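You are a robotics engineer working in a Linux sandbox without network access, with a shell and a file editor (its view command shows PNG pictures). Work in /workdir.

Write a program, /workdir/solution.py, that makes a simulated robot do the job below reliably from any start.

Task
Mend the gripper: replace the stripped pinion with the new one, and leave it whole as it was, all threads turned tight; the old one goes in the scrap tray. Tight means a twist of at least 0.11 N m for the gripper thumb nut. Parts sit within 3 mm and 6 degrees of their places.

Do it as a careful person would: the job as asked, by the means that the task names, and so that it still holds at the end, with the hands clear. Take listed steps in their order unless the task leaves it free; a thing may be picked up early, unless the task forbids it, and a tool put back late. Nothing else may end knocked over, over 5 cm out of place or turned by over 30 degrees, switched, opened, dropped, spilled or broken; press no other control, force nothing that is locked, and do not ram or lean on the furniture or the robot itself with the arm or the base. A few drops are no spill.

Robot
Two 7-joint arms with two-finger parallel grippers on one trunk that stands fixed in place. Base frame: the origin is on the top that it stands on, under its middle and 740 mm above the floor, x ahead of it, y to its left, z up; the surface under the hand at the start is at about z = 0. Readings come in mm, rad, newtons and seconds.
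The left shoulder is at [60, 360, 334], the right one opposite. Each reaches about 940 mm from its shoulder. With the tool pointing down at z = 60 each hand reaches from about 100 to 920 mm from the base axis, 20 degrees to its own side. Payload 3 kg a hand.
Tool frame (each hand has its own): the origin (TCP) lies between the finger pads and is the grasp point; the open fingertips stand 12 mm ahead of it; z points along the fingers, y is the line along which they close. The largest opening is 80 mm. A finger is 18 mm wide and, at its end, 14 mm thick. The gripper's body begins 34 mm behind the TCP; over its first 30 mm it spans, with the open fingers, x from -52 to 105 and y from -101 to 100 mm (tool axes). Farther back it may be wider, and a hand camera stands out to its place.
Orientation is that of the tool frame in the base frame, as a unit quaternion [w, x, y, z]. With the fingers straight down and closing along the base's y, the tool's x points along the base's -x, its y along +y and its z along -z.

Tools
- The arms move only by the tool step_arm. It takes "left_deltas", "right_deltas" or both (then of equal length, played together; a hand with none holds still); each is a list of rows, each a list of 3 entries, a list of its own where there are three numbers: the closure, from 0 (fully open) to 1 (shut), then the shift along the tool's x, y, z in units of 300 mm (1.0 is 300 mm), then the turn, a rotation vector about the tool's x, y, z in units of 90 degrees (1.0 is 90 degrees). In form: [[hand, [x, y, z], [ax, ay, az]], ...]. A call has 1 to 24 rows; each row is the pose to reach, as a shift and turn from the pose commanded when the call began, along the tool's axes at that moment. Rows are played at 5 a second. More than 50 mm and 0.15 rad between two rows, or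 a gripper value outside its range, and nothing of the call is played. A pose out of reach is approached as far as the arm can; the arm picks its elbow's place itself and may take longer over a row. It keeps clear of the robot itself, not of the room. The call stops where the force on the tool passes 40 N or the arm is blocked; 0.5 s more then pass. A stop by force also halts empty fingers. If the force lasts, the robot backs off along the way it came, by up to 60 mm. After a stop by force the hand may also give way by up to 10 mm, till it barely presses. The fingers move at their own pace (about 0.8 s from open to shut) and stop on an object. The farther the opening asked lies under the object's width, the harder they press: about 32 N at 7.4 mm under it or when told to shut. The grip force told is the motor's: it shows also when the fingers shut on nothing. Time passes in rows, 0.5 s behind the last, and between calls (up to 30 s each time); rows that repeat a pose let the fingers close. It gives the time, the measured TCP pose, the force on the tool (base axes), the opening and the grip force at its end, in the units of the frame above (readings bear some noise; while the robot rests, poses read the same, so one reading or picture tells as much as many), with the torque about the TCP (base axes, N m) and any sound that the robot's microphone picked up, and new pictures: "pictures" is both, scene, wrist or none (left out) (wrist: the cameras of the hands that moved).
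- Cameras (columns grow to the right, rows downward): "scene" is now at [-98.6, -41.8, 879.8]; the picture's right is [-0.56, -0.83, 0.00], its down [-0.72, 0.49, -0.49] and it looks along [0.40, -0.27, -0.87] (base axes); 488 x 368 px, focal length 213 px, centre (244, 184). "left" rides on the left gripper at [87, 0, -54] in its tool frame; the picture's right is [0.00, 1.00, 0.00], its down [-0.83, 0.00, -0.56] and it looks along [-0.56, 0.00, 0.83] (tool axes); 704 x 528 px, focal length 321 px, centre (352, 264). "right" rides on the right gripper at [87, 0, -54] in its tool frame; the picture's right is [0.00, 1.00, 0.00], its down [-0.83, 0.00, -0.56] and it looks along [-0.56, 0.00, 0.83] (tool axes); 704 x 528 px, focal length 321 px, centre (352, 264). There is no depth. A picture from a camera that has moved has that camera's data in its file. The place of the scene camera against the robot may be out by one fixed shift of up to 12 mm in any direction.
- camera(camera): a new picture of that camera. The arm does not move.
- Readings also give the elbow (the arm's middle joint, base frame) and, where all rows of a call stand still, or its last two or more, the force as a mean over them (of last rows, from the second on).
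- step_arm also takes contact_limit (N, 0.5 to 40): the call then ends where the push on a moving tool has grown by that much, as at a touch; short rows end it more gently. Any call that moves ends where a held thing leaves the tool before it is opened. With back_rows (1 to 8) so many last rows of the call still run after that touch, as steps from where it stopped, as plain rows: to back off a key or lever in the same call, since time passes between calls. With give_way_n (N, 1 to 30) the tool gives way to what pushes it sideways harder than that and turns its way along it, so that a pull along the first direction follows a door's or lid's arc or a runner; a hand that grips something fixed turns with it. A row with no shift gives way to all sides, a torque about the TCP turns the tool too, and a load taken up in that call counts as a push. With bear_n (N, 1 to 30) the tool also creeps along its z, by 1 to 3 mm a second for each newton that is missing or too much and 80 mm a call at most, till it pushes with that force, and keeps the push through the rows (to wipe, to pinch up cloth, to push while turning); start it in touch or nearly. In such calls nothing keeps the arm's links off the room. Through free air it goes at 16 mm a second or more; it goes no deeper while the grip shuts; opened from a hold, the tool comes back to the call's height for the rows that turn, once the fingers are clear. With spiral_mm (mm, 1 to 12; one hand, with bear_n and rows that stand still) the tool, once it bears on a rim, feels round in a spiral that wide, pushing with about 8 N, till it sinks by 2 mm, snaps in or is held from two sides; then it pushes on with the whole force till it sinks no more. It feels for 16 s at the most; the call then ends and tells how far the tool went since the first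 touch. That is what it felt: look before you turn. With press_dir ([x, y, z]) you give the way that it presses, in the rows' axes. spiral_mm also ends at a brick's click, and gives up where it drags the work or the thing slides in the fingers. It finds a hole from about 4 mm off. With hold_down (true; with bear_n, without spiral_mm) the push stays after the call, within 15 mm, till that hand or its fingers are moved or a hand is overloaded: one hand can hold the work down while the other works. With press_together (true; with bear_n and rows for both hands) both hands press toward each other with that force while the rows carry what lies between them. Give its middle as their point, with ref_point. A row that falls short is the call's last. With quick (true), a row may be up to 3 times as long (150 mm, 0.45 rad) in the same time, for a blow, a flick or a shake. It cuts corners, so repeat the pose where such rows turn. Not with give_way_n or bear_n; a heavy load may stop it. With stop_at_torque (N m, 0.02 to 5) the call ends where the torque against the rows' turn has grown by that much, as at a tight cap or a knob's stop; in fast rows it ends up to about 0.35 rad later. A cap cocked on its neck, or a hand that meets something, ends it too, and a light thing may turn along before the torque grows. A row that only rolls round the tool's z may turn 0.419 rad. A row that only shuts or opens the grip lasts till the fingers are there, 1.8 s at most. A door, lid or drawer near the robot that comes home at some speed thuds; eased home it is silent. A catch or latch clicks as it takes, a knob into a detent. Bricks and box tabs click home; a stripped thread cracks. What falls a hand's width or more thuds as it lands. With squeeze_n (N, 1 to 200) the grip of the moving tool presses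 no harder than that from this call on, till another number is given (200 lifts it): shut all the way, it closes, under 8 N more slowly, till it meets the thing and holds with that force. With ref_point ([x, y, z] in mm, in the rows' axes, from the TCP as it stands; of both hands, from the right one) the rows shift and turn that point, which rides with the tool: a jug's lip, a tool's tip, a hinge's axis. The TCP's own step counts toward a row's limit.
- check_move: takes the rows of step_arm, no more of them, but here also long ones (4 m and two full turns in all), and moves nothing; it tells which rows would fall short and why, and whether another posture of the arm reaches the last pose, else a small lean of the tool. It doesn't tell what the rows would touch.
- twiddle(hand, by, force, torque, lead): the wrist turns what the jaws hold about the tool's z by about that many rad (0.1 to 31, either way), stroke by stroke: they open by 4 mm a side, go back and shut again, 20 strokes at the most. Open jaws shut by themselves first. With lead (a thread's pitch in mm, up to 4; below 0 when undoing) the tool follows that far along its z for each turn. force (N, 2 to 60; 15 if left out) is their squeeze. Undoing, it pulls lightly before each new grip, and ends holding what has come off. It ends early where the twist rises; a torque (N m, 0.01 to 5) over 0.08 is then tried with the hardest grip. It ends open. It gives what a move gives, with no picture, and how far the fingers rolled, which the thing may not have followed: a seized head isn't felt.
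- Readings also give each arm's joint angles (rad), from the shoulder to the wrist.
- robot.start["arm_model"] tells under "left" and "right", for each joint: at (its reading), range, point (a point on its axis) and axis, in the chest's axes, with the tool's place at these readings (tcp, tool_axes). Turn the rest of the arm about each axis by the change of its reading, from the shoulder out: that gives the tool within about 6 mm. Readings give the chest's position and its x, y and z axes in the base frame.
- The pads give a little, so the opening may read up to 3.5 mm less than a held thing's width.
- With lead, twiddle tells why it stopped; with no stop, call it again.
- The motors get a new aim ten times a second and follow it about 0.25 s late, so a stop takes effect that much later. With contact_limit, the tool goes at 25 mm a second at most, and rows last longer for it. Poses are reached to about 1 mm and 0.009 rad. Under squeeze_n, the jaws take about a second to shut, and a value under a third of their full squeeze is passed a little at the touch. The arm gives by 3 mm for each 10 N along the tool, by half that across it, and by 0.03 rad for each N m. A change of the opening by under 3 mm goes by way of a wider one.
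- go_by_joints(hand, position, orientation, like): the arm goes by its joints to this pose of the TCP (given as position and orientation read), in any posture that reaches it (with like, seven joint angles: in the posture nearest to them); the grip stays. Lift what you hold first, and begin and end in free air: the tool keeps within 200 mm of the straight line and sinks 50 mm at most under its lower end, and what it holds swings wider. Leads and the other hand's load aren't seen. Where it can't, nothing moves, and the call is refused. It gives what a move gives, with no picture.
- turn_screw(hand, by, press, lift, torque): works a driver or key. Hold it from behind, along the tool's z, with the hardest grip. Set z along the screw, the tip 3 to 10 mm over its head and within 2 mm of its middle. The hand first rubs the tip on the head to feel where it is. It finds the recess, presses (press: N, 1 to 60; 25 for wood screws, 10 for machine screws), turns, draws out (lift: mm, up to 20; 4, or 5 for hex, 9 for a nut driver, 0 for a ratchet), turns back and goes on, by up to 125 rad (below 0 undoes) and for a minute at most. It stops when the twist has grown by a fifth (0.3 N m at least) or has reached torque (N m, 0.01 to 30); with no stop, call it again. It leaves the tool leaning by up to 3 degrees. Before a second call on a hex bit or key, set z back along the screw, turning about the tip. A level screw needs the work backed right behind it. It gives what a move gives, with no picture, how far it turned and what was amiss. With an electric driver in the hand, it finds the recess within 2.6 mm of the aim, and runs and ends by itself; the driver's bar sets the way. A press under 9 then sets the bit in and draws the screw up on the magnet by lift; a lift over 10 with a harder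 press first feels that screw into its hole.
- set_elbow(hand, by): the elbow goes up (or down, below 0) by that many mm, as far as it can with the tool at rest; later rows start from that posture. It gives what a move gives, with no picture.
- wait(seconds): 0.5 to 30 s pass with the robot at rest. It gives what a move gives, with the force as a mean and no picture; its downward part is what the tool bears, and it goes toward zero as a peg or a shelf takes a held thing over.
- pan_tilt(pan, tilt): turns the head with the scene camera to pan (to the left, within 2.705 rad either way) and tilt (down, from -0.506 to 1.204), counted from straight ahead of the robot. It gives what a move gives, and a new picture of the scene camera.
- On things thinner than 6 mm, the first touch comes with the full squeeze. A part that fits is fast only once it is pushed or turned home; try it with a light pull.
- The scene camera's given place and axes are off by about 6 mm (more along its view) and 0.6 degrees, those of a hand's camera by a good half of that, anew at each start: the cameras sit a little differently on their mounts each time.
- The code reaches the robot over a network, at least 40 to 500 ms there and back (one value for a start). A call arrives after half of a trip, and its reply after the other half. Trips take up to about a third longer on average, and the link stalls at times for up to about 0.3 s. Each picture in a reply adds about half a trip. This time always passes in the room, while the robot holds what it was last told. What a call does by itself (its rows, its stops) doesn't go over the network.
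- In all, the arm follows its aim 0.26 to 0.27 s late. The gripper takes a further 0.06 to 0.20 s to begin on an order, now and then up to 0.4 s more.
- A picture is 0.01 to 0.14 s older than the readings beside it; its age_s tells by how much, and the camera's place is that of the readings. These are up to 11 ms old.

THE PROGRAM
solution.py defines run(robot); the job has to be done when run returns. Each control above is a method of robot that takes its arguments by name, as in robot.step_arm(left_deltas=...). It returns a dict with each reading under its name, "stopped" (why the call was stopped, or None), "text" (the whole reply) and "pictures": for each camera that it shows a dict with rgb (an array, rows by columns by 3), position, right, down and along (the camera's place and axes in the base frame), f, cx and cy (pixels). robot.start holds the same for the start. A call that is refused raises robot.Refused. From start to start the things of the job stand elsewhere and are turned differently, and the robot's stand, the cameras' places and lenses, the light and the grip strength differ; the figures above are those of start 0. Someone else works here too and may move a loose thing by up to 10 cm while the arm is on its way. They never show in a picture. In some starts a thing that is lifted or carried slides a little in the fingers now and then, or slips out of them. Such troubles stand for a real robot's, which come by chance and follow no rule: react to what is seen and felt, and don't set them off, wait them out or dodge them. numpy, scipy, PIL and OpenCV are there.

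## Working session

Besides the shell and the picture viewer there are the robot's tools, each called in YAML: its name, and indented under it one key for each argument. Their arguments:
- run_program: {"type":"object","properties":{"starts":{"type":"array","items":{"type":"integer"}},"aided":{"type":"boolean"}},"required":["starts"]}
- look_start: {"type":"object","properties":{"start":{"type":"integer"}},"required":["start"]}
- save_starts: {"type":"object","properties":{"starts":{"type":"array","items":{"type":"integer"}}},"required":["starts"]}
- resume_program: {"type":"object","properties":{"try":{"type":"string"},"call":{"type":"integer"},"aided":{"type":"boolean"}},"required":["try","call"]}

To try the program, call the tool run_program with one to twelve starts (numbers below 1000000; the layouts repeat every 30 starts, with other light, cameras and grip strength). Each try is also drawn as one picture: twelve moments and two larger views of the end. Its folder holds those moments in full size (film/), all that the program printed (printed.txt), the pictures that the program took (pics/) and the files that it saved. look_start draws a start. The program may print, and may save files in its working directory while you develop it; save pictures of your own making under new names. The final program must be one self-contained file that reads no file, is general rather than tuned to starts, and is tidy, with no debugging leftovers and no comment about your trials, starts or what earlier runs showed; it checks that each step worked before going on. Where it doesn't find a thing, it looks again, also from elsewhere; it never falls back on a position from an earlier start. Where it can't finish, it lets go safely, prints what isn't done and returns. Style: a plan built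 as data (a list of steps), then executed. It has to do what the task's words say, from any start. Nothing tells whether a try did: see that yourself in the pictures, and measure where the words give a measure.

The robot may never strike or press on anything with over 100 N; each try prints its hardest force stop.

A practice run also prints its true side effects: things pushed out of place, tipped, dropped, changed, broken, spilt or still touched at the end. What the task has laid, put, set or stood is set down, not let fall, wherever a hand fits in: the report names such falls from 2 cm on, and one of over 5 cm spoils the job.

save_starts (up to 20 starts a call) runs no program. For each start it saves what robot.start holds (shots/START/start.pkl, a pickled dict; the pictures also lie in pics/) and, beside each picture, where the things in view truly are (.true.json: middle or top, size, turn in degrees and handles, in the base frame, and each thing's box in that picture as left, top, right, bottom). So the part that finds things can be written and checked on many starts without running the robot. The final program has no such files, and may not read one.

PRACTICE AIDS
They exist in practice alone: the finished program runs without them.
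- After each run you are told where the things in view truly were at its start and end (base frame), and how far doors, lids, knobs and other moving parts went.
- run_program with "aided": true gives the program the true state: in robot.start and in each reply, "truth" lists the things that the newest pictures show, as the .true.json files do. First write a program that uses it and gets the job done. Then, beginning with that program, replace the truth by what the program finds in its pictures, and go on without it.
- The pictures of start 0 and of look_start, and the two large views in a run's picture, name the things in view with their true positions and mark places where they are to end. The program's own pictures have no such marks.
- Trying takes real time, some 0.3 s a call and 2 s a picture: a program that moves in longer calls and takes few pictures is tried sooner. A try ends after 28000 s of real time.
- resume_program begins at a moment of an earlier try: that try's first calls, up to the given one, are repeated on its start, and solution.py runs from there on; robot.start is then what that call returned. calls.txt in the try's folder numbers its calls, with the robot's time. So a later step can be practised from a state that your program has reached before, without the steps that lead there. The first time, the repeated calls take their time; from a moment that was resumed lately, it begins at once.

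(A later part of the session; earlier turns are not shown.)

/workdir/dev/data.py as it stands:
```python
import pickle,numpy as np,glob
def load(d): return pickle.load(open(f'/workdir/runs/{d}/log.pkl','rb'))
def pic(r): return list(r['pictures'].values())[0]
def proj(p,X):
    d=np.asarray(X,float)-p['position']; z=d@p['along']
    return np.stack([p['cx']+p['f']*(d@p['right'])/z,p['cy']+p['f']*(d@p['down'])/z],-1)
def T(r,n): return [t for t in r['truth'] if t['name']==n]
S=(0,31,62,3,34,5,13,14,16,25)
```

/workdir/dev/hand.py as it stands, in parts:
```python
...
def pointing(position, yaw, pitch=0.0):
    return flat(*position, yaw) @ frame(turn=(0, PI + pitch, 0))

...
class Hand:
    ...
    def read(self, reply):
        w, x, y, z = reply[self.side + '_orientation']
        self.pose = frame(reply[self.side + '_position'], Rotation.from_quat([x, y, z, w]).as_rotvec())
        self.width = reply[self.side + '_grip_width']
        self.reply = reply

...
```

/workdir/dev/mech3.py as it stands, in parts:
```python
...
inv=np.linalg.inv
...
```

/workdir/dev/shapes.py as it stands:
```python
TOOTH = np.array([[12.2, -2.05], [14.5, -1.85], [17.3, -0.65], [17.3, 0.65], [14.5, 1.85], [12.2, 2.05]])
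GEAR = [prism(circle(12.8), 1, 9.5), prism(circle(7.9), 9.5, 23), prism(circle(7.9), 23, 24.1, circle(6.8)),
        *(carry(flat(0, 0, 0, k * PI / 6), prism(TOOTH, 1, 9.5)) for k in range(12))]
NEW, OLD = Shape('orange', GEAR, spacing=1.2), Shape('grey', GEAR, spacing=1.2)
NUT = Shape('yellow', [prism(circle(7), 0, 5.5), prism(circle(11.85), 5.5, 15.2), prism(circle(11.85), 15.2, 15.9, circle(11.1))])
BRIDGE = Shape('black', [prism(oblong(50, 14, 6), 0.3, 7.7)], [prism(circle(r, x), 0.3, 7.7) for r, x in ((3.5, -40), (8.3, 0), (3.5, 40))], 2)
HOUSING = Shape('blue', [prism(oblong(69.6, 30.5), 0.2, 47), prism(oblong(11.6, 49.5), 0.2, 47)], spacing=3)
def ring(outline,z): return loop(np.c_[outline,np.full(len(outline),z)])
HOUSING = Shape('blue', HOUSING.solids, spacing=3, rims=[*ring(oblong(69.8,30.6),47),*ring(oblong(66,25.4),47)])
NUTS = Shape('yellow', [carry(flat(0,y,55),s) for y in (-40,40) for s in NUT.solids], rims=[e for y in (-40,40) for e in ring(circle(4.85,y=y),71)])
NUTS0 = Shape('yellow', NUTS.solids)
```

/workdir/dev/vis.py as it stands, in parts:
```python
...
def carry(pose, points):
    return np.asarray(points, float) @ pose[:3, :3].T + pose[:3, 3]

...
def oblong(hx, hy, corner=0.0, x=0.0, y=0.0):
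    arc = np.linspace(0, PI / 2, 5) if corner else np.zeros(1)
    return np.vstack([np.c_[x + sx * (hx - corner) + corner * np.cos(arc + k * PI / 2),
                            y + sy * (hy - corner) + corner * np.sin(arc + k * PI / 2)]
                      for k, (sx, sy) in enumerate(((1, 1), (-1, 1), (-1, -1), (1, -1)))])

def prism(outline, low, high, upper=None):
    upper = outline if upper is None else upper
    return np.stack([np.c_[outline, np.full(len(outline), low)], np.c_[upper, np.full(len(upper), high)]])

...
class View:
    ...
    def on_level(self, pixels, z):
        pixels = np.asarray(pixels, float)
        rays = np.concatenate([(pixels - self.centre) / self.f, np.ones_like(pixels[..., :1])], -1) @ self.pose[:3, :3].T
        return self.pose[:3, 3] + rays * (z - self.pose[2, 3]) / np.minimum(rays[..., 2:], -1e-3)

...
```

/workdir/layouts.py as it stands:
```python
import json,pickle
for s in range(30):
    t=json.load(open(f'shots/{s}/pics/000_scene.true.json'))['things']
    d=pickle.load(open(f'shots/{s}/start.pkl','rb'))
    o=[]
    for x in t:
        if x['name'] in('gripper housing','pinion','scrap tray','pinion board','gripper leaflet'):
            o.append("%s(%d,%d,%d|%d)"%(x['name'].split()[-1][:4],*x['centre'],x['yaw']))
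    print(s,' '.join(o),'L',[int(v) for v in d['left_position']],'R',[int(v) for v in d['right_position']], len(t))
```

```bash
cd /workdir/dev; cat mech2.py; echo -------; cat mech3.py; ls . ../runs; nproc
```

```text
import pickle
inv=np.linalg.inv
def run(robot):
    out=open('out.txt','w'); log=[]
    def P(*a): print(*a,file=out,flush=True)
    np.set_printoptions(precision=2,suppress=True,linewidth=200)
    L,R=Hand(robot,'left'),Hand(robot,'right')
    h=[t for t in robot.start['truth'] if t['name']=='gripper housing'][0]; c=np.array(h['centre']); H=flat(c[0],c[1],0,np.radians(h['yaw']))
    for A in (L,R): g=A.aim.copy(); g[2,3]=400; A.go(g)
    A,B=L,R
    def park(az,r,z):
        a0=np.arctan2(*(B.aim[:2,3]-B.base)[::-1]); r0=np.linalg.norm(B.aim[:2,3]-B.base); z0=B.aim[2,3]; a1=np.radians(az)*B.sign; y0=B.yaw(B.aim)-a0
        n=int(max(abs(a1-a0)*max(r,r0)+abs(r-r0)+abs(z-z0),abs(y0)*300+abs(a1-a0)*300)/40)+1
        B.play([(pointing([*(B.base+(r0+(r-r0)*t)*np.array([np.cos(a0+(a1-a0)*t),np.sin(a0+(a1-a0)*t)])),z0+(z-z0)*t],a0+(a1-a0)*t+y0*(1-t)),80) for t in np.arange(1,n+1)/n])
    if np.linalg.norm(c[:2]-R.base)<260:
        A.go(pointing([330,20,400],-.8)); A.go(pointing([330,20,135],-.8),31)
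        for cand in ((0,330,750),(-25,330,750),(-50,330,750),(0,470,430),(60,600,430),(100,650,430),(129,650,430),(129,400,750),(145,650,430)):
            park(*cand); P(cand,B.pose[:3,3],B.reply['right_joint angles'],B.reply['stopped'])
            for k in (-1,0,1):
                n=carry(H,[0,40*k,71]); mid=A.mid_yaw(n); s=''
                for dy in np.arange(-2.4,2.5,.4):
                    g=pointing(n,mid+dy); m=pointing(n+[0,0,64],mid+dy/2)
                    t=robot.check_move(**A.rows([(m,31),(raised(g,64),31),(g,31)]))['text']
                    s+='o' if 'every row is in reach' in t else t.split('row ')[1][0]
                P('  ',n[:2].round(),round(np.linalg.norm(n[:2]-R.base)),s,t[:150] if cand[0]==0 and k==0 else '')
        return
    park(30,470,430)
    var={309:0,333:1,305:2,319:3,291:4,308:5,285:6,248:7}[int(c[0])]
    press,ask,span,bear=((12,19,2.4,0),(25,16,2.4,0),(25,16,2.4,1),(25,16,3.6,0),(25,16,1.6,0),(32,15,2.4,0),(25,16,3.6,1),(18,17,2.4,0))[var]
    P('variant',press,ask,span,bear)
    mid=A.mid_yaw(c)+.5
    A.go(pointing([c[0],c[1],400],mid))
    V=[A.look(pointing([c[0]+dx,c[1],z],mid+dy)) for dy,z,dx in ((0,210,-60),(-1.2,190,0),(-1.2,130,0),(0,130,0),(1.2,130,0))]
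    H,q,i=fit(V,HOUSING,H,[10,10,0,0,0,.1],calibrate=True,reaches=(20,10,5,3,2,2)); A.mount=i['mount']; H0=H
    def st(tag): r=A.reply; P(tag,r['left_position'],r.get('left_mean force',r['left_wrist_force']),r['left_ft_torque'][2],r['left_grip_width'],r['left_grip_force'],(r['stopped'] or '')[30:60],r['time_s'],[l for l in r['text'].split('\n') if 'sound' in l or 'crack' in l] or '')
    def refit(tag):
        nonlocal H
        A.go(raised(A.aim,130-A.aim[2,3])); v=A.look(pointing([*H[:2,3],130],mid)); log.append((tag,A.reply)); pickle.dump((A.mount,log),open('log.pkl','wb'))
        H2,q,i=fit([v],HOUSING,H,[10,10,0,0,0,.2],reaches=(40,25,12,6,4,3,2,2)); P('WALK',tag,H2[:2,3]-H[:2,3],round(np.degrees(wrap(heading(H2)-heading(H))),1),round(q,2),[(t['yaw'],t['foot_top_z']) for t in A.reply['truth'] if 'nut' in t['name']]); H=H2
    k=-1 if carry(H,[0,-40,0])[0]<carry(H,[0,40,0])[0] else 1
    def strokes(sign,total,top):
        xy=carry(H,[0,40*k,0])[:2]; y0=mid-sign*span/2
        at=lambda yaw,z: pointing([*xy,z],yaw)
        A.go(at(y0,130),31); A.go(at(y0,top+2)); A.settle(at(y0,top+2)); xy=A.aim[:2,3].copy(); dz=A.aim[2,3]-A.pose[2,3]; n=int(np.ceil(span/.41))
        for j in range(int(round(total/span))):
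            z=top+2+dz; up=sign*span/2/PI; d=0 if bear else press*.3
            path=[(at(y0,z),ask)]+[(at(y0,z-d),ask)]*(1+bear)+[(at(y0+sign*span*(i+1)/n,z-d+up*(i+1)/n),ask) for i in range(n)]
            back=[(at(y0+sign*span,z+up),ask),(at(y0+sign*span,z+up),31)]+[(at(y0+sign*span*(n-i-1)/n,z+up),31) for i in range(n)]
            top+=up
            if j==1: A.play(path,**({'bear_n':press} if bear else {})); st('  mid'); A.play(back)
            else: A.play(path+back,**({'bear_n':press} if bear else {}))
            if j in (0,2) or A.reply['stopped']: st('  end')
        return top
    top=strokes(1,14.4,71); refit('undo')
    top=strokes(-1,10.8 if span!=2.4 else 12 ,top); refit('do')
    xy=carry(H,[0,40*k,0])[:2]; at=lambda yaw,z: pointing([*xy,z],yaw)
    A.go(at(mid+1,130),31); A.go(at(mid+1,73.5)); A.settle(at(mid+1,73.5)); xy=A.aim[:2,3].copy(); z=A.aim[2,3]; d=press*.3
    for j in range(4):
        A.play([(at(mid+1,z),ask),(at(mid+1,z-d),ask),(at(mid+1,z-d),ask)]); st('pressed')
        stop=A.play([(at(mid+1-.08*(i+1),z-d),ask) for i in range(24)],stop_at_torque=.12); st('turned'); y=A.yaw(A.pose); P('   angle',round(mid+1-y,3))
        if stop: break
        A.play([(at(y,z),ask),(at(y,z),31)]); A.go(at(mid+1,z))
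    A.go(at(y,z-d),hold=2); st('again')
    for j in range(12):
        A.go(at(y-.04*(j+1),z-d),hold=1); tq=[A.reply['left_ft_torque'][2]]+[robot.wait(seconds=.5)['left_ft_torque'][2] for _ in range(3)]
        r=robot.camera(camera='left') if j%3==2 else None
        P('  more',round(y-A.yaw(A.pose),3),round(np.mean(tq),3),round(np.std(tq),3),A.reply['left_wrist_force'],A.pose[2,3],[(t['name'][-7:],t['yaw']) for t in r['truth'] if 'nut' in t['name'] or 'hous' in t['name']] if r else '',[l for l in A.reply['text'].split('\n') if 'sound' in l or 'crack' in l] or '')
    A.go(raised(A.aim,d)); A.go(opening=31); refit('tight')
-------

import pickle
inv=np.linalg.inv
def run(robot):
    out=open('out.txt','w'); log=[]
    def P(*a): print(*a,file=out,flush=True)
    np.set_printoptions(precision=2,suppress=True,linewidth=200)
    L,R=Hand(robot,'left'),Hand(robot,'right')
    h=[t for t in robot.start['truth'] if t['name']=='gripper housing'][0]; c=np.array(h['centre']); H=flat(c[0],c[1],0,np.radians(h['yaw']))
    for A in (L,R): g=A.aim.copy(); g[2,3]=400; A.go(g)
    A,B=L,R
    def park(az,r,z):
        a0=np.arctan2(*(B.aim[:2,3]-B.base)[::-1]); r0=np.linalg.norm(B.aim[:2,3]-B.base); z0=B.aim[2,3]; a1=np.radians(az)*B.sign; y0=B.yaw(B.aim)-a0
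        n=int(max(abs(a1-a0)*max(r,r0)+abs(r-r0)+abs(z-z0),abs(y0)*300+abs(a1-a0)*300)/40)+1
        B.play([(pointing([*(B.base+(r0+(r-r0)*t)*np.array([np.cos(a0+(a1-a0)*t),np.sin(a0+(a1-a0)*t)])),z0+(z-z0)*t],a0+(a1-a0)*t+y0*(1-t)),80) for t in np.arange(1,n+1)/n])
    if np.linalg.norm(c[:2]-R.base)<260:
        A.go(pointing([330,20,400],-.8)); A.go(pointing([330,20,135],-.8),31)
        for cand in ((0,330,750),(-25,330,750),(-50,330,750),(0,470,430),(60,600,430),(100,650,430),(129,650,430),(129,400,750),(145,650,430)):
            park(*cand); P(cand,B.pose[:3,3],B.reply['right_joint angles'],B.reply['stopped'])
            for k in (-1,0,1):
                n=carry(H,[0,40*k,71]); mid=A.mid_yaw(n); s=''
                for dy in np.arange(-2.4,2.5,.4):
                    g=pointing(n,mid+dy); m=pointing(n+[0,0,64],mid+dy/2)
                    t=robot.check_move(**A.rows([(m,31),(raised(g,64),31),(g,31)]))['text']
                    s+='o' if 'every row is in reach' in t else t.split('row ')[1][0]
                P('  ',n[:2].round(),round(np.linalg.norm(n[:2]-R.base)),s,t[:150] if cand[0]==0 and k==0 else '')
        return
    park(30,470,430)
    mid=A.mid_yaw(c)+.5
    A.go(pointing([c[0],c[1],400],mid))
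    V=[A.look(pointing([c[0]+dx,c[1],z],mid+dy)) for dy,z,dx in ((0,210,-60),(-1.2,190,0),(-1.2,130,0),(0,130,0),(1.2,130,0))]
    H,q,i=fit(V,HOUSING,H,[10,10,0,0,0,.1],calibrate=True,reaches=(20,10,5,3,2,2)); A.mount=i['mount']; H0=H
    def st(tag): r=A.reply; P(tag,r['left_position'],r.get('left_mean force',r['left_wrist_force']),r['left_ft_torque'][2],r['left_grip_width'],r['left_grip_force'],(r['stopped'] or '')[30:60],r['time_s'],[l for l in r['text'].split('\n') if 'sound' in l or 'crack' in l] or '')
    def refit(tag):
        nonlocal H
        A.go(raised(A.aim,130-A.aim[2,3])); v=A.look(pointing([*H[:2,3],130],mid)); log.append((tag,A.reply)); pickle.dump((A.mount,log),open('log.pkl','wb'))
        H2,q,i=fit([v],HOUSING,H,[10,10,0,0,0,.2],reaches=(40,25,12,6,4,3,2,2)); P('WALK',tag,H2[:2,3]-H[:2,3],round(np.degrees(wrap(heading(H2)-heading(H))),1),round(q,2),[(t['yaw'],t['foot_top_z']) for t in A.reply['truth'] if 'nut' in t['name']]); H=H2
    def state():
        r=robot.camera(camera='left')['truth']; hy=[t['yaw'] for t in r if 'hous' in t['name'] or 'bridge' in t['name']][0]
        n=min([t for t in r if 'nut' in t['name']],key=lambda t:np.linalg.norm(t['centre'][:2]-A.pose[:2,3]))
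        return 'housing',hy,'rel',(n['yaw']-hy+180)%360-180
    A.go(pointing([*c[:2],130],mid+.5),31)
    for th in (.02,.04,.06,.09):
        y=A.yaw(A.aim); stop=A.play([(pointing([*c[:2],130],y-.1*(i+1)),31) for i in range(8)],stop_at_torque=th); P('air',th,bool(stop),round(y-A.yaw(A.pose),2)); A.go(pointing([*c[:2],130],mid+.5))
    for k,d in ((-1,8),(1,12)):
        xy=carry(H,[0,40*k,0])[:2]; at=lambda yaw,z: pointing([*xy,z],yaw); y=mid+.4
        A.go(at(y,130),31); A.go(at(y,73.5)); A.settle(at(y,73.5)); xy=A.aim[:2,3].copy(); z=A.aim[2,3]
        for th in (.08,.12,.16,.2,.25,.3,.4):
            A.play([(at(y,z),0)]+[(at(y,z-d*f),0) for f in (.4,.7,.9,1)]); f0=A.reply['left_wrist_force'][2]; g0=A.reply['left_grip_force']
            if A.reply['stopped']: P('STOP',A.reply['stopped'])
            else:
                stop=A.play([(at(y-.1*(i+1),z-d),0) for i in range(6)],stop_at_torque=th); r=A.reply
                P('d',d,'th',th,'press',f0,'grip',g0,'->',(stop or '-')[34:50],'turn',round(np.degrees(y-A.yaw(A.pose))),'F',r['left_wrist_force'][2],'T',r['left_ft_torque'][2],'z',A.pose[2,3],*state(),[l for l in r['text'].split('\n') if 'sound' in l or 'crack' in l] or '')
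            ye=A.yaw(A.aim); A.play([(at(ye,z),0),(at(ye,z),31)]); A.go(at(y,z))
        refit('tight')
.:
b.sh
base.py
cal0.py
cal007.pkl
data.py
dims.py
exp1.py
exp2.py
feat.py
hand.py
mech1.py
mech2.py
mech3.py
mont.py
shapes.py
t1.py
t2.py
t2x.py
t3.py
t4.py
t5.py
t6.py
vis.py
vis0.py

../runs:
002_start1
004_start22
005_start22
006_start22
007_start0
007_start13
007_start14
007_start16
007_start25
007_start3
007_start31
007_start34
007_start5
007_start62
008_start14
008_start16
008_start2
008_start5
009_start2
009_start32
010_start0
010_start13
010_start25
010_start4
011_start2
012_start12
012_start17
012_start18
012_start2
012_start20
012_start23
012_start24
012_start26
012_start4
012_start6
012_start8
013_start18
013_start23
013_start8
2
```

```bash
cd /workdir; python3 layouts.py; cat dev/mech1.py; python3 -c "
import json
print(json.dumps(json.load(open('shots/22/pics/000_scene.true.json')))[:5000])"
```

```text
0 hous(319,-293,33|-58) pini(313,-39,12|91) leaf(579,-127,133|-93) tray(344,-510,12|-80) boar(384,56,7|-117) L [581, -103, 312] R [377, -510, 288] 12
1 hous(302,-53,33|-117) pini(140,-175,12|50) leaf(493,-269,133|-90) tray(262,-230,12|-164) boar(290,132,7|-110) L [565, 46, 296] R [467, -336, 275] 11
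2 hous(309,-117,33|-106) pini(324,54,12|74) leaf(553,-140,133|-92) boar(344,151,7|-100) L [558, 44, 275] R [364, -408, 336] 11
3 hous(317,46,33|-77) pini(313,392,12|135) leaf(591,64,133|-83) tray(389,-225,12|-95) boar(370,282,7|-94) L [534, 204, 312] R [585, -251, 266] 9
4 hous(209,-229,33|-95) pini(258,-16,12|122) leaf(527,-102,133|-88) tray(286,-404,12|-62) boar(321,88,7|-82) L [635, -64, 253] R [412, -458, 338] 9
5 hous(281,36,33|-87) pini(451,9,12|89) leaf(599,38,133|-92) boar(407,287,7|-103) L [511, 266, 348] R [603, -222, 348] 8
6 hous(248,20,33|-105) pini(374,96,12|-120) leaf(605,-72,133|-82) boar(363,233,7|-75) tray(331,-148,12|80) L [552, 190, 275] R [486, -217, 340] 9
7 hous(337,62,33|-112) pini(147,83,12|-45) leaf(555,12,133|-89) boar(301,231,7|-115) L [562, 280, 333] R [644, -231, 298] 8
8 hous(333,-118,33|-81) pini(278,67,20|168) leaf(540,-232,133|-91) tray(255,-387,12|-68) boar(313,97,7|-100) L [569, 3, 308] R [476, -468, 335] 10
9 hous(285,74,33|-132) pini(471,136,12|-60) leaf(616,54,133|-87) boar(400,300,7|-97) tray(326,-187,12|-99) L [622, 299, 299] R [626, -235, 296] 9
10 hous(329,56,33|-73) pini(197,106,12|-105) leaf(547,37,133|-86) boar(296,337,7|-79) L [529, 284, 316] R [622, -164, 338] 8
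11 hous(322,-161,33|-144) tray(323,-404,12|-61) leaf(550,-230,133|-90) boar(306,85,7|-74) L [540, -34, 359] R [485, -500, 280] 8
12 hous(305,-65,33|-104) pini(105,-154,12|-27) leaf(503,-140,133|-92) tray(265,-397,12|-103) boar(302,141,7|-108) L [557, 45, 279] R [412, -395, 342] 11
13 hous(123,126,33|-146) pini(414,248,12|130) leaf(591,205,133|-95) tray(362,102,12|-78) boar(362,426,7|-59) L [445, 495, 357] R [521, 34, 323] 9
14 hous(405,-162,33|-96) pini(405,135,20|-91) leaf(576,-206,133|-90) tray(387,-382,12|-114) boar(371,130,7|-96) L [520, -12, 275] R [439, -435, 315] 12
15 hous(309,-292,33|-127) pini(417,-92,12|-154) leaf(573,-166,133|-93) tray(400,-499,12|-110) boar(353,36,7|-89) L [566, -114, 338] R [450, -498, 320] 10
16 hous(350,34,33|-74) pini(404,271,17|130) boar(348,290,7|-90) leaf(612,-17,133|-88) tray(292,-209,12|-83) L [498, 247, 259] R [475, -194, 351] 11
17 hous(211,-191,33|-95) leaf(521,-269,133|-86) tray(294,-393,12|-112) L [565, -11, 351] R [418, -520, 361] 7
18 hous(319,-122,33|-80) pini(301,60,12|66) leaf(607,-173,133|-88) tray(384,-459,12|-52) boar(404,69,7|-117) L [606, -24, 327] R [471, -471, 338] 9
19 hous(228,35,33|-92) pini(380,92,12|136) leaf(556,144,133|-95) tray(251,-155,12|-102) boar(293,325,7|-118) L [607, 318, 292] R [524, -206, 293] 11
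20 hous(291,-113,33|-102) pini(287,6,12|34) leaf(580,-28,133|-94) tray(323,-388,12|-103) boar(363,126,7|-121) L [553, -87, 324] R [454, -469, 361] 11
21 hous(301,62,33|-88) pini(321,357,20|167) leaf(600,80,133|-90) tray(331,-122,12|-91) boar(369,382,7|-101) L [577, 383, 336] R [552, -189, 257] 11
22 hous(368,-104,33|-66) pini(334,92,17|146) leaf(600,-69,133|-95) tray(346,-342,12|-65) boar(341,148,7|-80) L [514, -15, 334] R [418, -371, 296] 12
23 hous(308,-100,33|-56) pini(231,115,12|73) leaf(545,-212,133|-84) tray(286,-276,12|-1) boar(311,134,7|-97) L [604, 67, 334] R [508, -434, 336] 9
24 hous(285,3,33|-56) pini(414,9,12|-74) leaf(597,56,133|-96) tray(403,-235,12|-89) boar(365,311,7|-82) L [569, 200, 341] R [595, -315, 340] 9
25 hous(141,-125,33|-98) pini(311,81,12|-117) leaf(598,-182,133|-90) tray(341,-283,12|-82) boar(356,235,7|-123) L [482, -48, 265] R [436, -537, 349] 11
26 hous(170,-170,33|-60) pini(342,-193,12|100) tray(375,-451,12|-71) leaf(604,-185,133|-99) boar(353,35,7|-96) L [525, -9, 340] R [453, -496, 302] 11
27 hous(360,-152,33|-124) pini(330,140,20|-109) leaf(595,-76,133|-88) tray(344,-410,12|-76) boar(345,110,7|-87) L [557, -45, 349] R [307, -414, 345] 12
28 hous(316,-118,33|-89) pini(323,143,17|-67) leaf(579,-216,133|-75) tray(320,-403,12|-82) boar(370,107,7|-113) L [612, 3, 298] R [414, -507, 361] 9
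29 hous(177,-110,33|-87) pini(168,152,12|56) leaf(501,-96,133|-93) tray(310,-110,12|65) boar(276,178,7|-112) L [546, -8, 291] R [389, -539, 323] 11

import pickle
NUT=Shape('yellow',[prism(circle(12),6,16),prism(circle(7),0,6)])
BR=Shape('black',[prism(oblong(50,14,5),0,8)],[prism(circle(r,x),0,8) for r,x in ((3.5,-40),(3.5,40),(8.7,0))],2)
HO=Shape('blue',[prism(oblong(69.9,30.7),0,47),prism(oblong(11.8,49.8),0,47)],spacing=3)
NEW=pinion('orange')
inv=np.linalg.inv
def run(robot):
    out=open('out.txt','w'); log=[]
    def P(*a): print(*a,file=out,flush=True)
    np.set_printoptions(precision=2,suppress=True,linewidth=200)
    A=Hand(robot,'left'); A.mount=frame([-0.61,0.15,-0.43])
    A.mount=frame(MOUNT[:3],MOUNT[3:])
    def look(tag,goal=None):
        v=A.look(goal); log.append((tag,A.reply)); pickle.dump(log,open('log.pkl','wb')); return v
    def tt(*n): return [(t['name'][-6:],t['centre'],t['yaw'],t['tilt']) for t in A.reply['truth'] if any(k in t['name'] for k in n)]
    def st(tag): r=A.reply; P(tag,r['left_position'],r.get('left_mean force',r['left_wrist_force']),r['left_ft_torque'],r['left_grip_width'],r['left_grip_force'],(r['stopped'] or '')[28:90],r['time_s'])
    def sh(T): return np.r_[T[:3,3],np.degrees(rotvec(T))]
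    FL=[10,10,0,0,0,.2]
    H=flat(311.4,-117,0,np.radians(-107.4))
    def over(p,yaw,dist,pitch):
        T=pointing((0,0,0),yaw,pitch); T[:3,3]=np.array(p)-T[:3,:3]@(np.array([-.5618,0,.8273])*dist+[87,0,-54]); return T
    A.go(raised(A.aim,25))
    G=flat(324,54,0,np.radians(74))
    for yaw,d,pi in ((0,150,.55),(-1,130,.4),(.6,120,0),(-.3,110,0)):
        v=look('new',over([324,54,12],yaw,d,pi) if pi else pointing([324,54,70],yaw)); G2,q,i=fit([v],NEW,G,FL); P('new',sh(G2),q,i['bias'])
    G=G2
    hy=heading(H)
    yi=hy+PI/2-1.2
    yg=-.3+wrap(heading(G)-(hy-yi)+.3,PI/6)
    g=pointing([*G[:2,3],26],yg); A.go(raised(g,25),30); A.go(g); A.settle(g); A.go(opening=9,hold=2); st('grip')
    held=inv(A.pose)@G; P('expected',sh(held))
    A.go(raised(g,30))
    def inhand(v,shape,held):
        T,q,i=fit([v],shape,A.pose@held,[3,.7,3,.01,.1,.15 if shape is NEW else .02 if shape is BR else 0],axes=A.pose); h=inv(A.pose)@T
        P('inhand',h[:3,3],np.degrees(rotvec(h@inv(held))),round(q,2),round(i['bias'],2)); return h
    v=look('new held'); held=inhand(v,NEW,held)
    A.go(raised(g,110)); A.go(pointing([*H[:2,3],135],yi))
    def housing(v):
        nonlocal H
        H,q,i=fit([v],HO,H,FL); P('housing',sh(H),round(q,2))
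    def level(T):
        return pointing(T[:3,3],heading(T))
    def target(seat,held,period=None):
        T=seat@inv(held); y=heading(T); T=pointing([0,0,0],y); T[:3,3]=seat[:3,3]-T[:3,:3]@held[:3,3]; return T
    v=look('new over'); housing(v); held=inhand(v,NEW,held)
    def jaws():
        return [np.round((inv(H)@np.r_[t['centre'],1])[0],1) for t in A.reply['truth'] if 'jaw' in t['name']]
    for dx,dy,da in ((0,0,0),(1,0,0),(0,1,0),(2,0,0),(0,2,0),(0,0,4),(0,0,8),(0,0,15),(0,0,0)):
        k=wrap(heading(pointing([0,0,0],yi)@held)-heading(H),PI/6); s=flat(*H[:2,3],36,heading(pointing([0,0,0],yi)@held)-k+np.radians(da)); s[:3,3]+=H[:3,:3]@[dx,dy,0]
        g=target(s,held); A.go(raised(g,14)); A.settle(raised(g,14)); P('== pinion',dx,dy,da,'err',(A.pose@held)[:3,3]-s[:3,3])
        A.go(raised(A.aim,-16),pace=4,contact_limit=6); st('down'); P(' z',(A.pose@held)[2,3]-36)
        if (A.pose@held)[2,3]>38:
            A.go(hold=8,bear_n=8); st('bear'); P(' z',(A.pose@held)[2,3]-36)
        if (dx,dy,da)==(0,0,0) and len(log)>9: break
        A.go(raised(A.aim,18),pace=8); v=look('new up',raised(g,45)); housing(v); held=inhand(v,NEW,held); P(jaws())
    A.go(opening=26,hold=1); A.go(raised(A.aim,70)); v=look('new in',pointing([*H[:2,3],130],hy+PI/2)); housing(v); P(tt('pinion'),jaws())
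    # bridge
    B=flat(302.5,-378.4,0,0.)
    v=look('bridge',pointing([330,-378,110],0)); B,q,i=fit([v],BR,B,FL); P('bridge',sh(B),q)
    g=pointing(carry(B,[27,0,15.5]),heading(B)); A.go(raised(g,25),38); A.go(g); A.settle(g); A.go(opening=20,hold=2); st('grip'); held=inv(A.pose)@B; P('expected',sh(held))
    A.go(raised(g,30)); v=look('bridge held'); held=inhand(v,BR,held)
    A.go(raised(g,115)); s=H@flat(0,0,47,PI/2); A.go(raised(target(s,held),65))
    v=look('bridge over'); housing(v); held=inhand(v,BR,held)
    for j,(dx,dy,da) in enumerate(((0,0,0),(1,0,0),(0,1,0),(2,0,0),(0,2,0),(0,0,1.5),(0,0,3),(0,0,0))):
        s=H@flat(dx,dy,47,PI/2+np.radians(da)); g=target(s,held)
        A.go(raised(g,24)); A.settle(raised(g,24)); P('== bridge',dx,dy,da,'err',sh(inv(s)@A.pose@held))
        A.go(raised(A.aim,-26),pace=4,contact_limit=4); st('down'); P(' z',(A.pose@held)[2,3]-47)
        if (A.pose@held)[2,3]>49:
            A.go(hold=8,bear_n=5); st('bear'); P(' z',(A.pose@held)[2,3]-47)
        if j==7: break
        A.go(raised(A.aim,25),pace=8); v=look('bridge up',raised(g,55)); housing(v); held=inhand(v,BR,held)
    A.go(opening=38,hold=1); A.go(raised(A.aim,70)); v=look('bridge in',pointing([*H[:2,3],130],hy+PI/2)); housing(v); P(tt('pinion','bridge'),jaws())
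    for k,xy in ((-1,(301,-300)),(1,(356,-301))):
        A.go(pointing([*xy,130],0)); v=look('nut',pointing([*xy,70],0)); N,q,i=fit([v],NUT,flat(*xy,0),[10,10,0,0,0,0]); P('nut',sh(N),q)
        g=pointing([*N[:2,3],16],0); A.go(raised(g,25),34); A.go(g); A.settle(g); A.go(opening=17,hold=2); st('grip'); held=inv(A.pose)@N
        A.go(raised(g,110)); s=H@flat(0,40*k,61); 
        def tg(s,yaw):
            T=pointing([0,0,0],yaw); T[:3,3]=s[:3,3]-T[:3,:3]@held[:3,3]; return T
        A.go(raised(tg(s,.6),50)); v=look('nut over'); housing(v); held=inhand(v,NUT,held)
        for j,(dx,dy) in enumerate(((0,0),(1,0),(2,0),(0,3),(0,0)) if k<0 else ((0,0),)):
            s=H@flat(dx,40*k+dy,61); g=tg(s,.6)
            A.go(raised(g,10)); A.settle(raised(g,10)); P('== nut',dx,dy,'err',(A.pose@held)[:3,3]-s[:3,3])
            A.go(raised(A.aim,-12),pace=3,contact_limit=4); st('down'); P(' z',(A.pose@held)[2,3]-61)
            if (A.pose@held)[2,3]>63:
                A.go(hold=8,bear_n=5); st('bear'); P(' z',(A.pose@held)[2,3]-61)
            if j==4 or k>0: break
            A.go(raised(A.aim,12),pace=4,contact_limit=6); st('up'); v=look('nut up',raised(g,40)); housing(v); held=inhand(v,NUT,held)
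        xy=carry(H,[0,40*k,0])[:2]; z=A.pose[2,3]
        top=z; cs=19; co=31; press=4.5; span=2.4; y1=.6
        for j in range(19):
            z=max(top-j*span/6.283,top-6) if j else top
            zz=z+(0 if j==0 else -3)
            at=lambda yaw,dz: pointing([*xy,zz+dz],yaw)
            if j: A.go(at(y1,0),co); A.go(opening=cs)
            A.go(at(y1,-press),cs)
            slow=j>=13
            n=24 if slow else 6
            stop=A.play([(at(y1-span*(i+1)/n,-press-(0 if slow else span/6.283*(i+1)/n)),cs) for i in range(n)],stop_at_torque=.15 if slow else .3)
            st('turn %d'%j); P('   yaw',round(y1-A.yaw(A.pose),2))
            if stop:
                for m in range(8 if k>0 else 2):
                    A.go(pointing([*xy,zz-press],A.yaw(A.aim)-.05),hold=3); st('  more'); P('   yaw',round(y1-A.yaw(A.pose),3),[l for l in A.reply['text'].split('\n') if 'sound' in l or 'crack' in l])
            ye=A.yaw(A.aim); A.go(at(ye,0),hold=0); A.go(opening=co)
            if j in (0,1,2,7,12) or stop:
                look('turn'); P([(t['centre'],t['yaw'],t['foot_top_z']) for t in A.reply['truth'] if 'nut' in t['name'] and t['centre'][2]>30])
            if stop: break
            A.play([(at(ye+(y1-ye)*(i+1)/6,0),co) for i in range(6)])
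        A.go(raised(A.aim,60)); v=look('nut in',pointing([*H[:2,3],130],hy+PI/2)); housing(v); P(tt('pinion','bridge','nut'),jaws())
{"time_s": 0.0, "things": [{"name": "gripper housing", "centre": [368.0, -104.0, 33.0], "size": [140.0, 100.0, 67.0], "yaw": -66.0, "tilt": 0, "foot_top_z": [0.0, 67.0], "box": [189, 169, 227, 207]}, {"name": "gripper jaw", "centre": [367.0, -120.0, 65.0], "size": [77.0, 34.0, 58.0], "yaw": -66.0, "tilt": 0, "foot_top_z": [36.0, 94.0], "box": [207, 170, 222, 194]}, {"name": "gripper jaw", "centre": [370.0, -89.0, 65.0], "size": [77.0, 34.0, 58.0], "yaw": 114.0, "tilt": 0, "foot_top_z": [36.0, 94.0], "box": [193, 178, 210, 196]}, {"name": "pinion", "centre": [334.0, 92.0, 17.0], "size": [35.0, 35.0, 24.0], "yaw": 146.0, "tilt": 22, "foot_top_z": [-3.0, 38.0], "box": [158, 212, 167, 220]}, {"name": "bearing bridge", "centre": [368.0, -104.0, 51.0], "size": [28.0, 102.0, 8.0], "yaw": -66.0, "tilt": 0, "foot_top_z": [47.0, 55.0], "box": [197, 177, 219, 195]}, {"name": "gripper thumb nut", "centre": [332.0, -120.0, 63.0], "size": [24.0, 24.0, 16.0], "yaw": -66.0, "tilt": 0, "foot_top_z": [55.0, 71.0], "box": [212, 186, 218, 193]}, {"name": "gripper thumb nut", "centre": [405.0, -88.0, 63.0], "size": [24.0, 24.0, 16.0], "yaw": -66.0, "tilt": 0, "foot_top_z": [55.0, 71.0], "box": [197, 173, 204, 180]}, {"name": "stripped pinion", "centre": [368.0, -104.0, 48.0], "size": [35.0, 35.0, 24.0], "yaw": -66.0, "tilt": 0, "foot_top_z": [36.0, 61.0]}, {"name": "grip scrap tray", "top": [346.0, -342.0, 4.0], "size": [114.0, 84.0], "yaw": -65.0}, {"name": "gripper leaflet", "centre": [600.0, -69.0, 133.0], "size": [420.0, 193.0, 265.0], "yaw": -95.0, "tilt": 0, "foot_top_z": [0.0, 265.0], "box": [104, 81, 236, 182]}, {"name": "scrap tray", "centre": [346.0,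 -342.0, 12.0], "size": [120.0, 90.0, 24.0], "yaw": -65.0, "tilt": 0, "foot_top_z": [0.0, 24.0], "box": [249, 158, 282, 189]}, {"name": "pinion board", "centre": [341.0, 148.0, 7.0], "size": [90.0, 90.0, 14.0], "yaw": -80.0, "tilt": 0, "foot_top_z": [0.0, 14.0], "box": [132, 205, 164, 237]}]}
```

```bash
cd /workdir/dev; python3 -c "
from data import *
import cv2
ims=[]
for s in (0,3,5,13,14,16):
    L=dict(load(f'007_start{s}')[:3])
    ims.append(np.hstack([pic(L['sl'])['rgb'],pic(L['sr'])['rgb']]))
W=np.vstack([np.hstack(ims[i:i+2]) for i in (0,2,4)])
cv2.imwrite('/tmp/m1.png',cv2.resize(W,None,fx=.7,fy=.7,interpolation=cv2.INTER_AREA)[...,::-1])
"
```

```text
(no output)
```

View /tmp/m1.png

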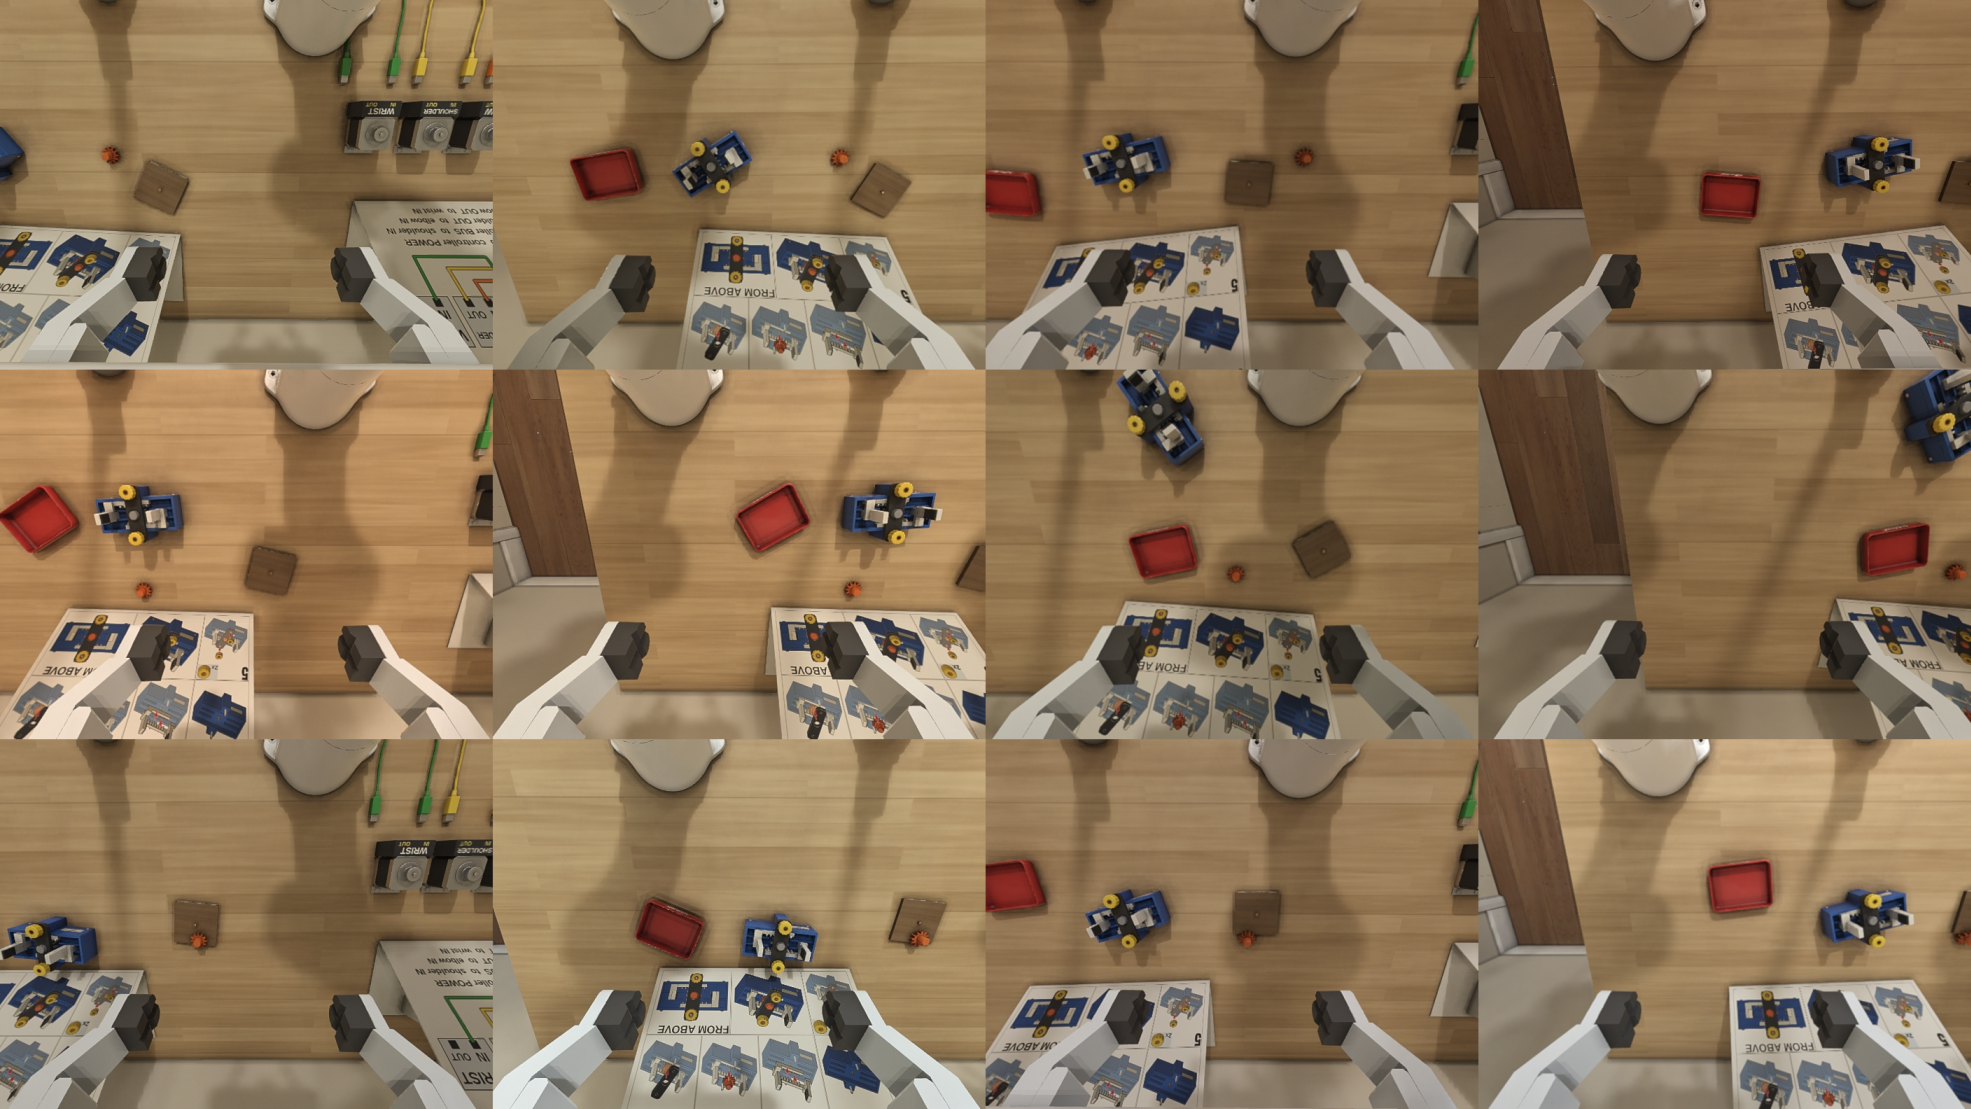

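```bash
cd /workdir/dev; cat > t7.py <<'E'
from data import *
exec(open('vis.py').read()); exec(open('shapes.py').read()); exec(open('hand.py').read())
r=dict(load('007_start13')[:3])['sr']; p=pic(r)
class R: start=r
A=Hand(R,'right'); w=A.width/2
fingers = [carry(A.pose, s * np.array([1, k, 1])) for k in (1, -1) for s in (
            prism(oblong(10.5, 8, y=w + 7.5), -9, 13.5), prism(oblong(12, 14, y=w + 20), -40, -6, oblong(11, 8, y=w + 9)))]
v=View(p,np.eye(4),fingers)
im=v.rgb.copy(); im[v.fingers,1]//=2
for px in ((0,50),(70,290),(70,300),(210,295),(0,290),(160,0),(230,400)): print(px,v.on_level(px,-740).round(),v.on_level(px,0).round())
t=np.dstack([np.clip(128+v.red*400,0,255),np.clip(128+v.warm*400,0,255),np.clip(128+v.light*150,0,255)]).astype(np.uint8)
cv2.imwrite('/tmp/m1.png',np.vstack([np.hstack([im[...,::-1],np.dstack([t[...,0]]*3)]),np.hstack([np.dstack([t[...,1]]*3),np.dstack([t[...,2]]*3)])]))
E
python3 t7.py
```

```text
Traceback (most recent call last):
  File "/workdir/dev/t7.py", line 5, in <module>
    A=Hand(R,'right'); w=A.width/2
  File "<string>", line 23, in __init__
  File "<string>", line 27, in read
KeyError: 'right_orientation'
```

View /tmp/m1.png

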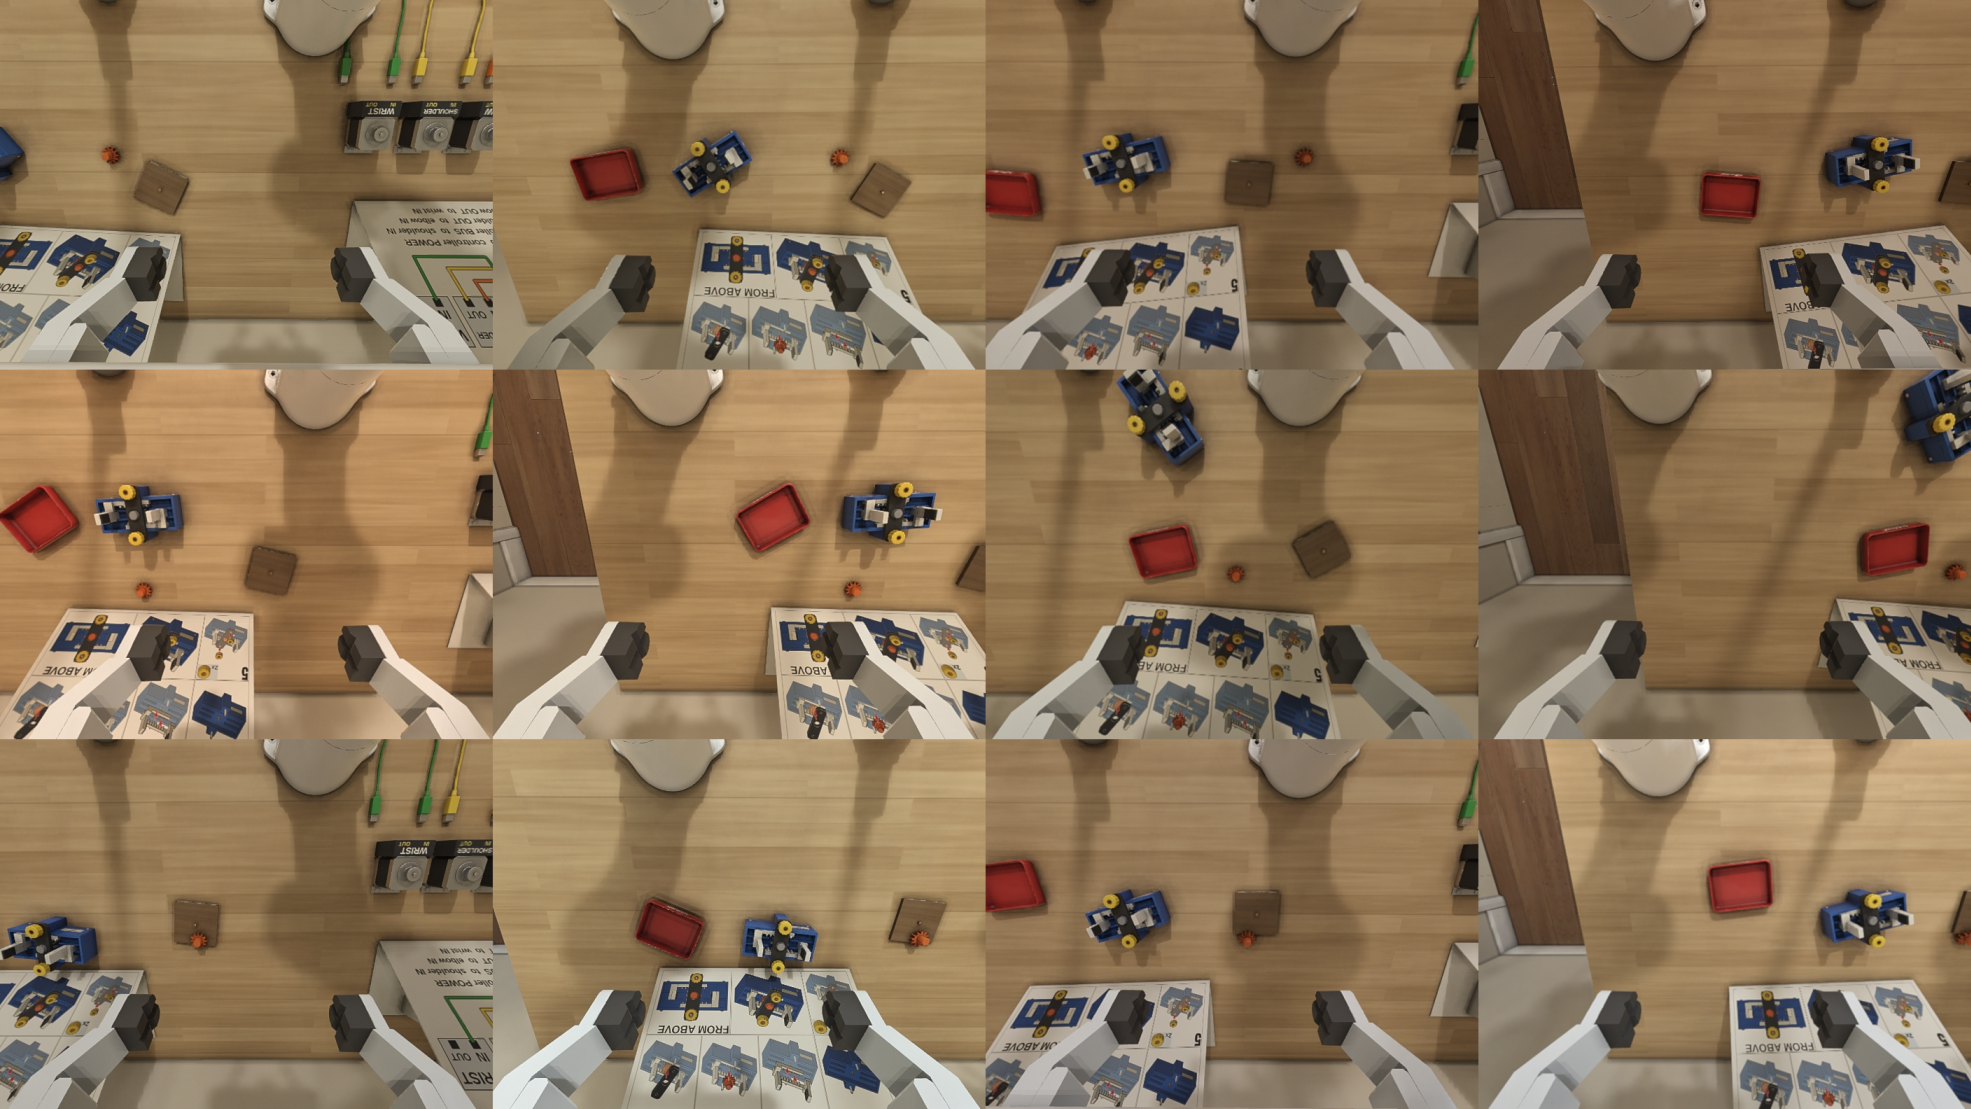

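```bash
cd /workdir/dev; cat > t7.py <<'E'
from data import *
exec(open('vis.py').read()); exec(open('shapes.py').read()); exec(open('hand.py').read())
r=dict(load('007_start13')[:3])['sr']; p=pic(r)
pose=pointing((300,-240,380),0,.3); w=40
print(np.linalg.inv(pose)@np.r_[p['position'],1], pose[:3,:3].T@p['along'])
fingers = [carry(pose, s * np.array([1, k, 1])) for k in (1, -1) for s in (
            prism(oblong(10.5, 8, y=w + 7.5), -9, 13.5), prism(oblong(12, 14, y=w + 20), -40, -6, oblong(11, 8, y=w + 9)))]
v=View(p,np.eye(4),fingers)
im=v.rgb.copy(); im[v.fingers,1]//=2
for px in ((0,50),(70,290),(70,300),(210,295),(0,290),(160,0),(230,400)): print(px,v.on_level(px,-740).round(),v.on_level(px,0).round())
t=np.dstack([np.clip(128+v.red*400,0,255),np.clip(128+v.warm*400,0,255),np.clip(128+v.light*150,0,255)]).astype(np.uint8)
cv2.imwrite('/tmp/m1.png',np.vstack([np.hstack([im[...,::-1],np.dstack([t[...,0]]*3)]),np.hstack([np.dstack([t[...,1]]*3),np.dstack([t[...,2]]*3)])]))
E
python3 t7.py
```

```text
[ 85.60040005   1.5        -53.38784048   1.        ] [-0.5650605   0.0018      0.82506343]
(0, 50) [ -117. -1371.  -740.] [ 100. -670.    0.]
(70, 290) [  716. -1360.  -740.] [ 418. -666.    0.]
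(70, 300) [  759. -1372.  -740.] [ 434. -671.    0.]
(210, 295) [ 737. -804. -740.] [ 426. -454.    0.]
(0, 290) [  715. -1639.  -740.] [ 418. -773.    0.]
(160, 0) [-252. -831. -740.] [  49. -465.    0.]
(230, 400) [1246. -781. -740.] [ 620. -445.    0.]
```

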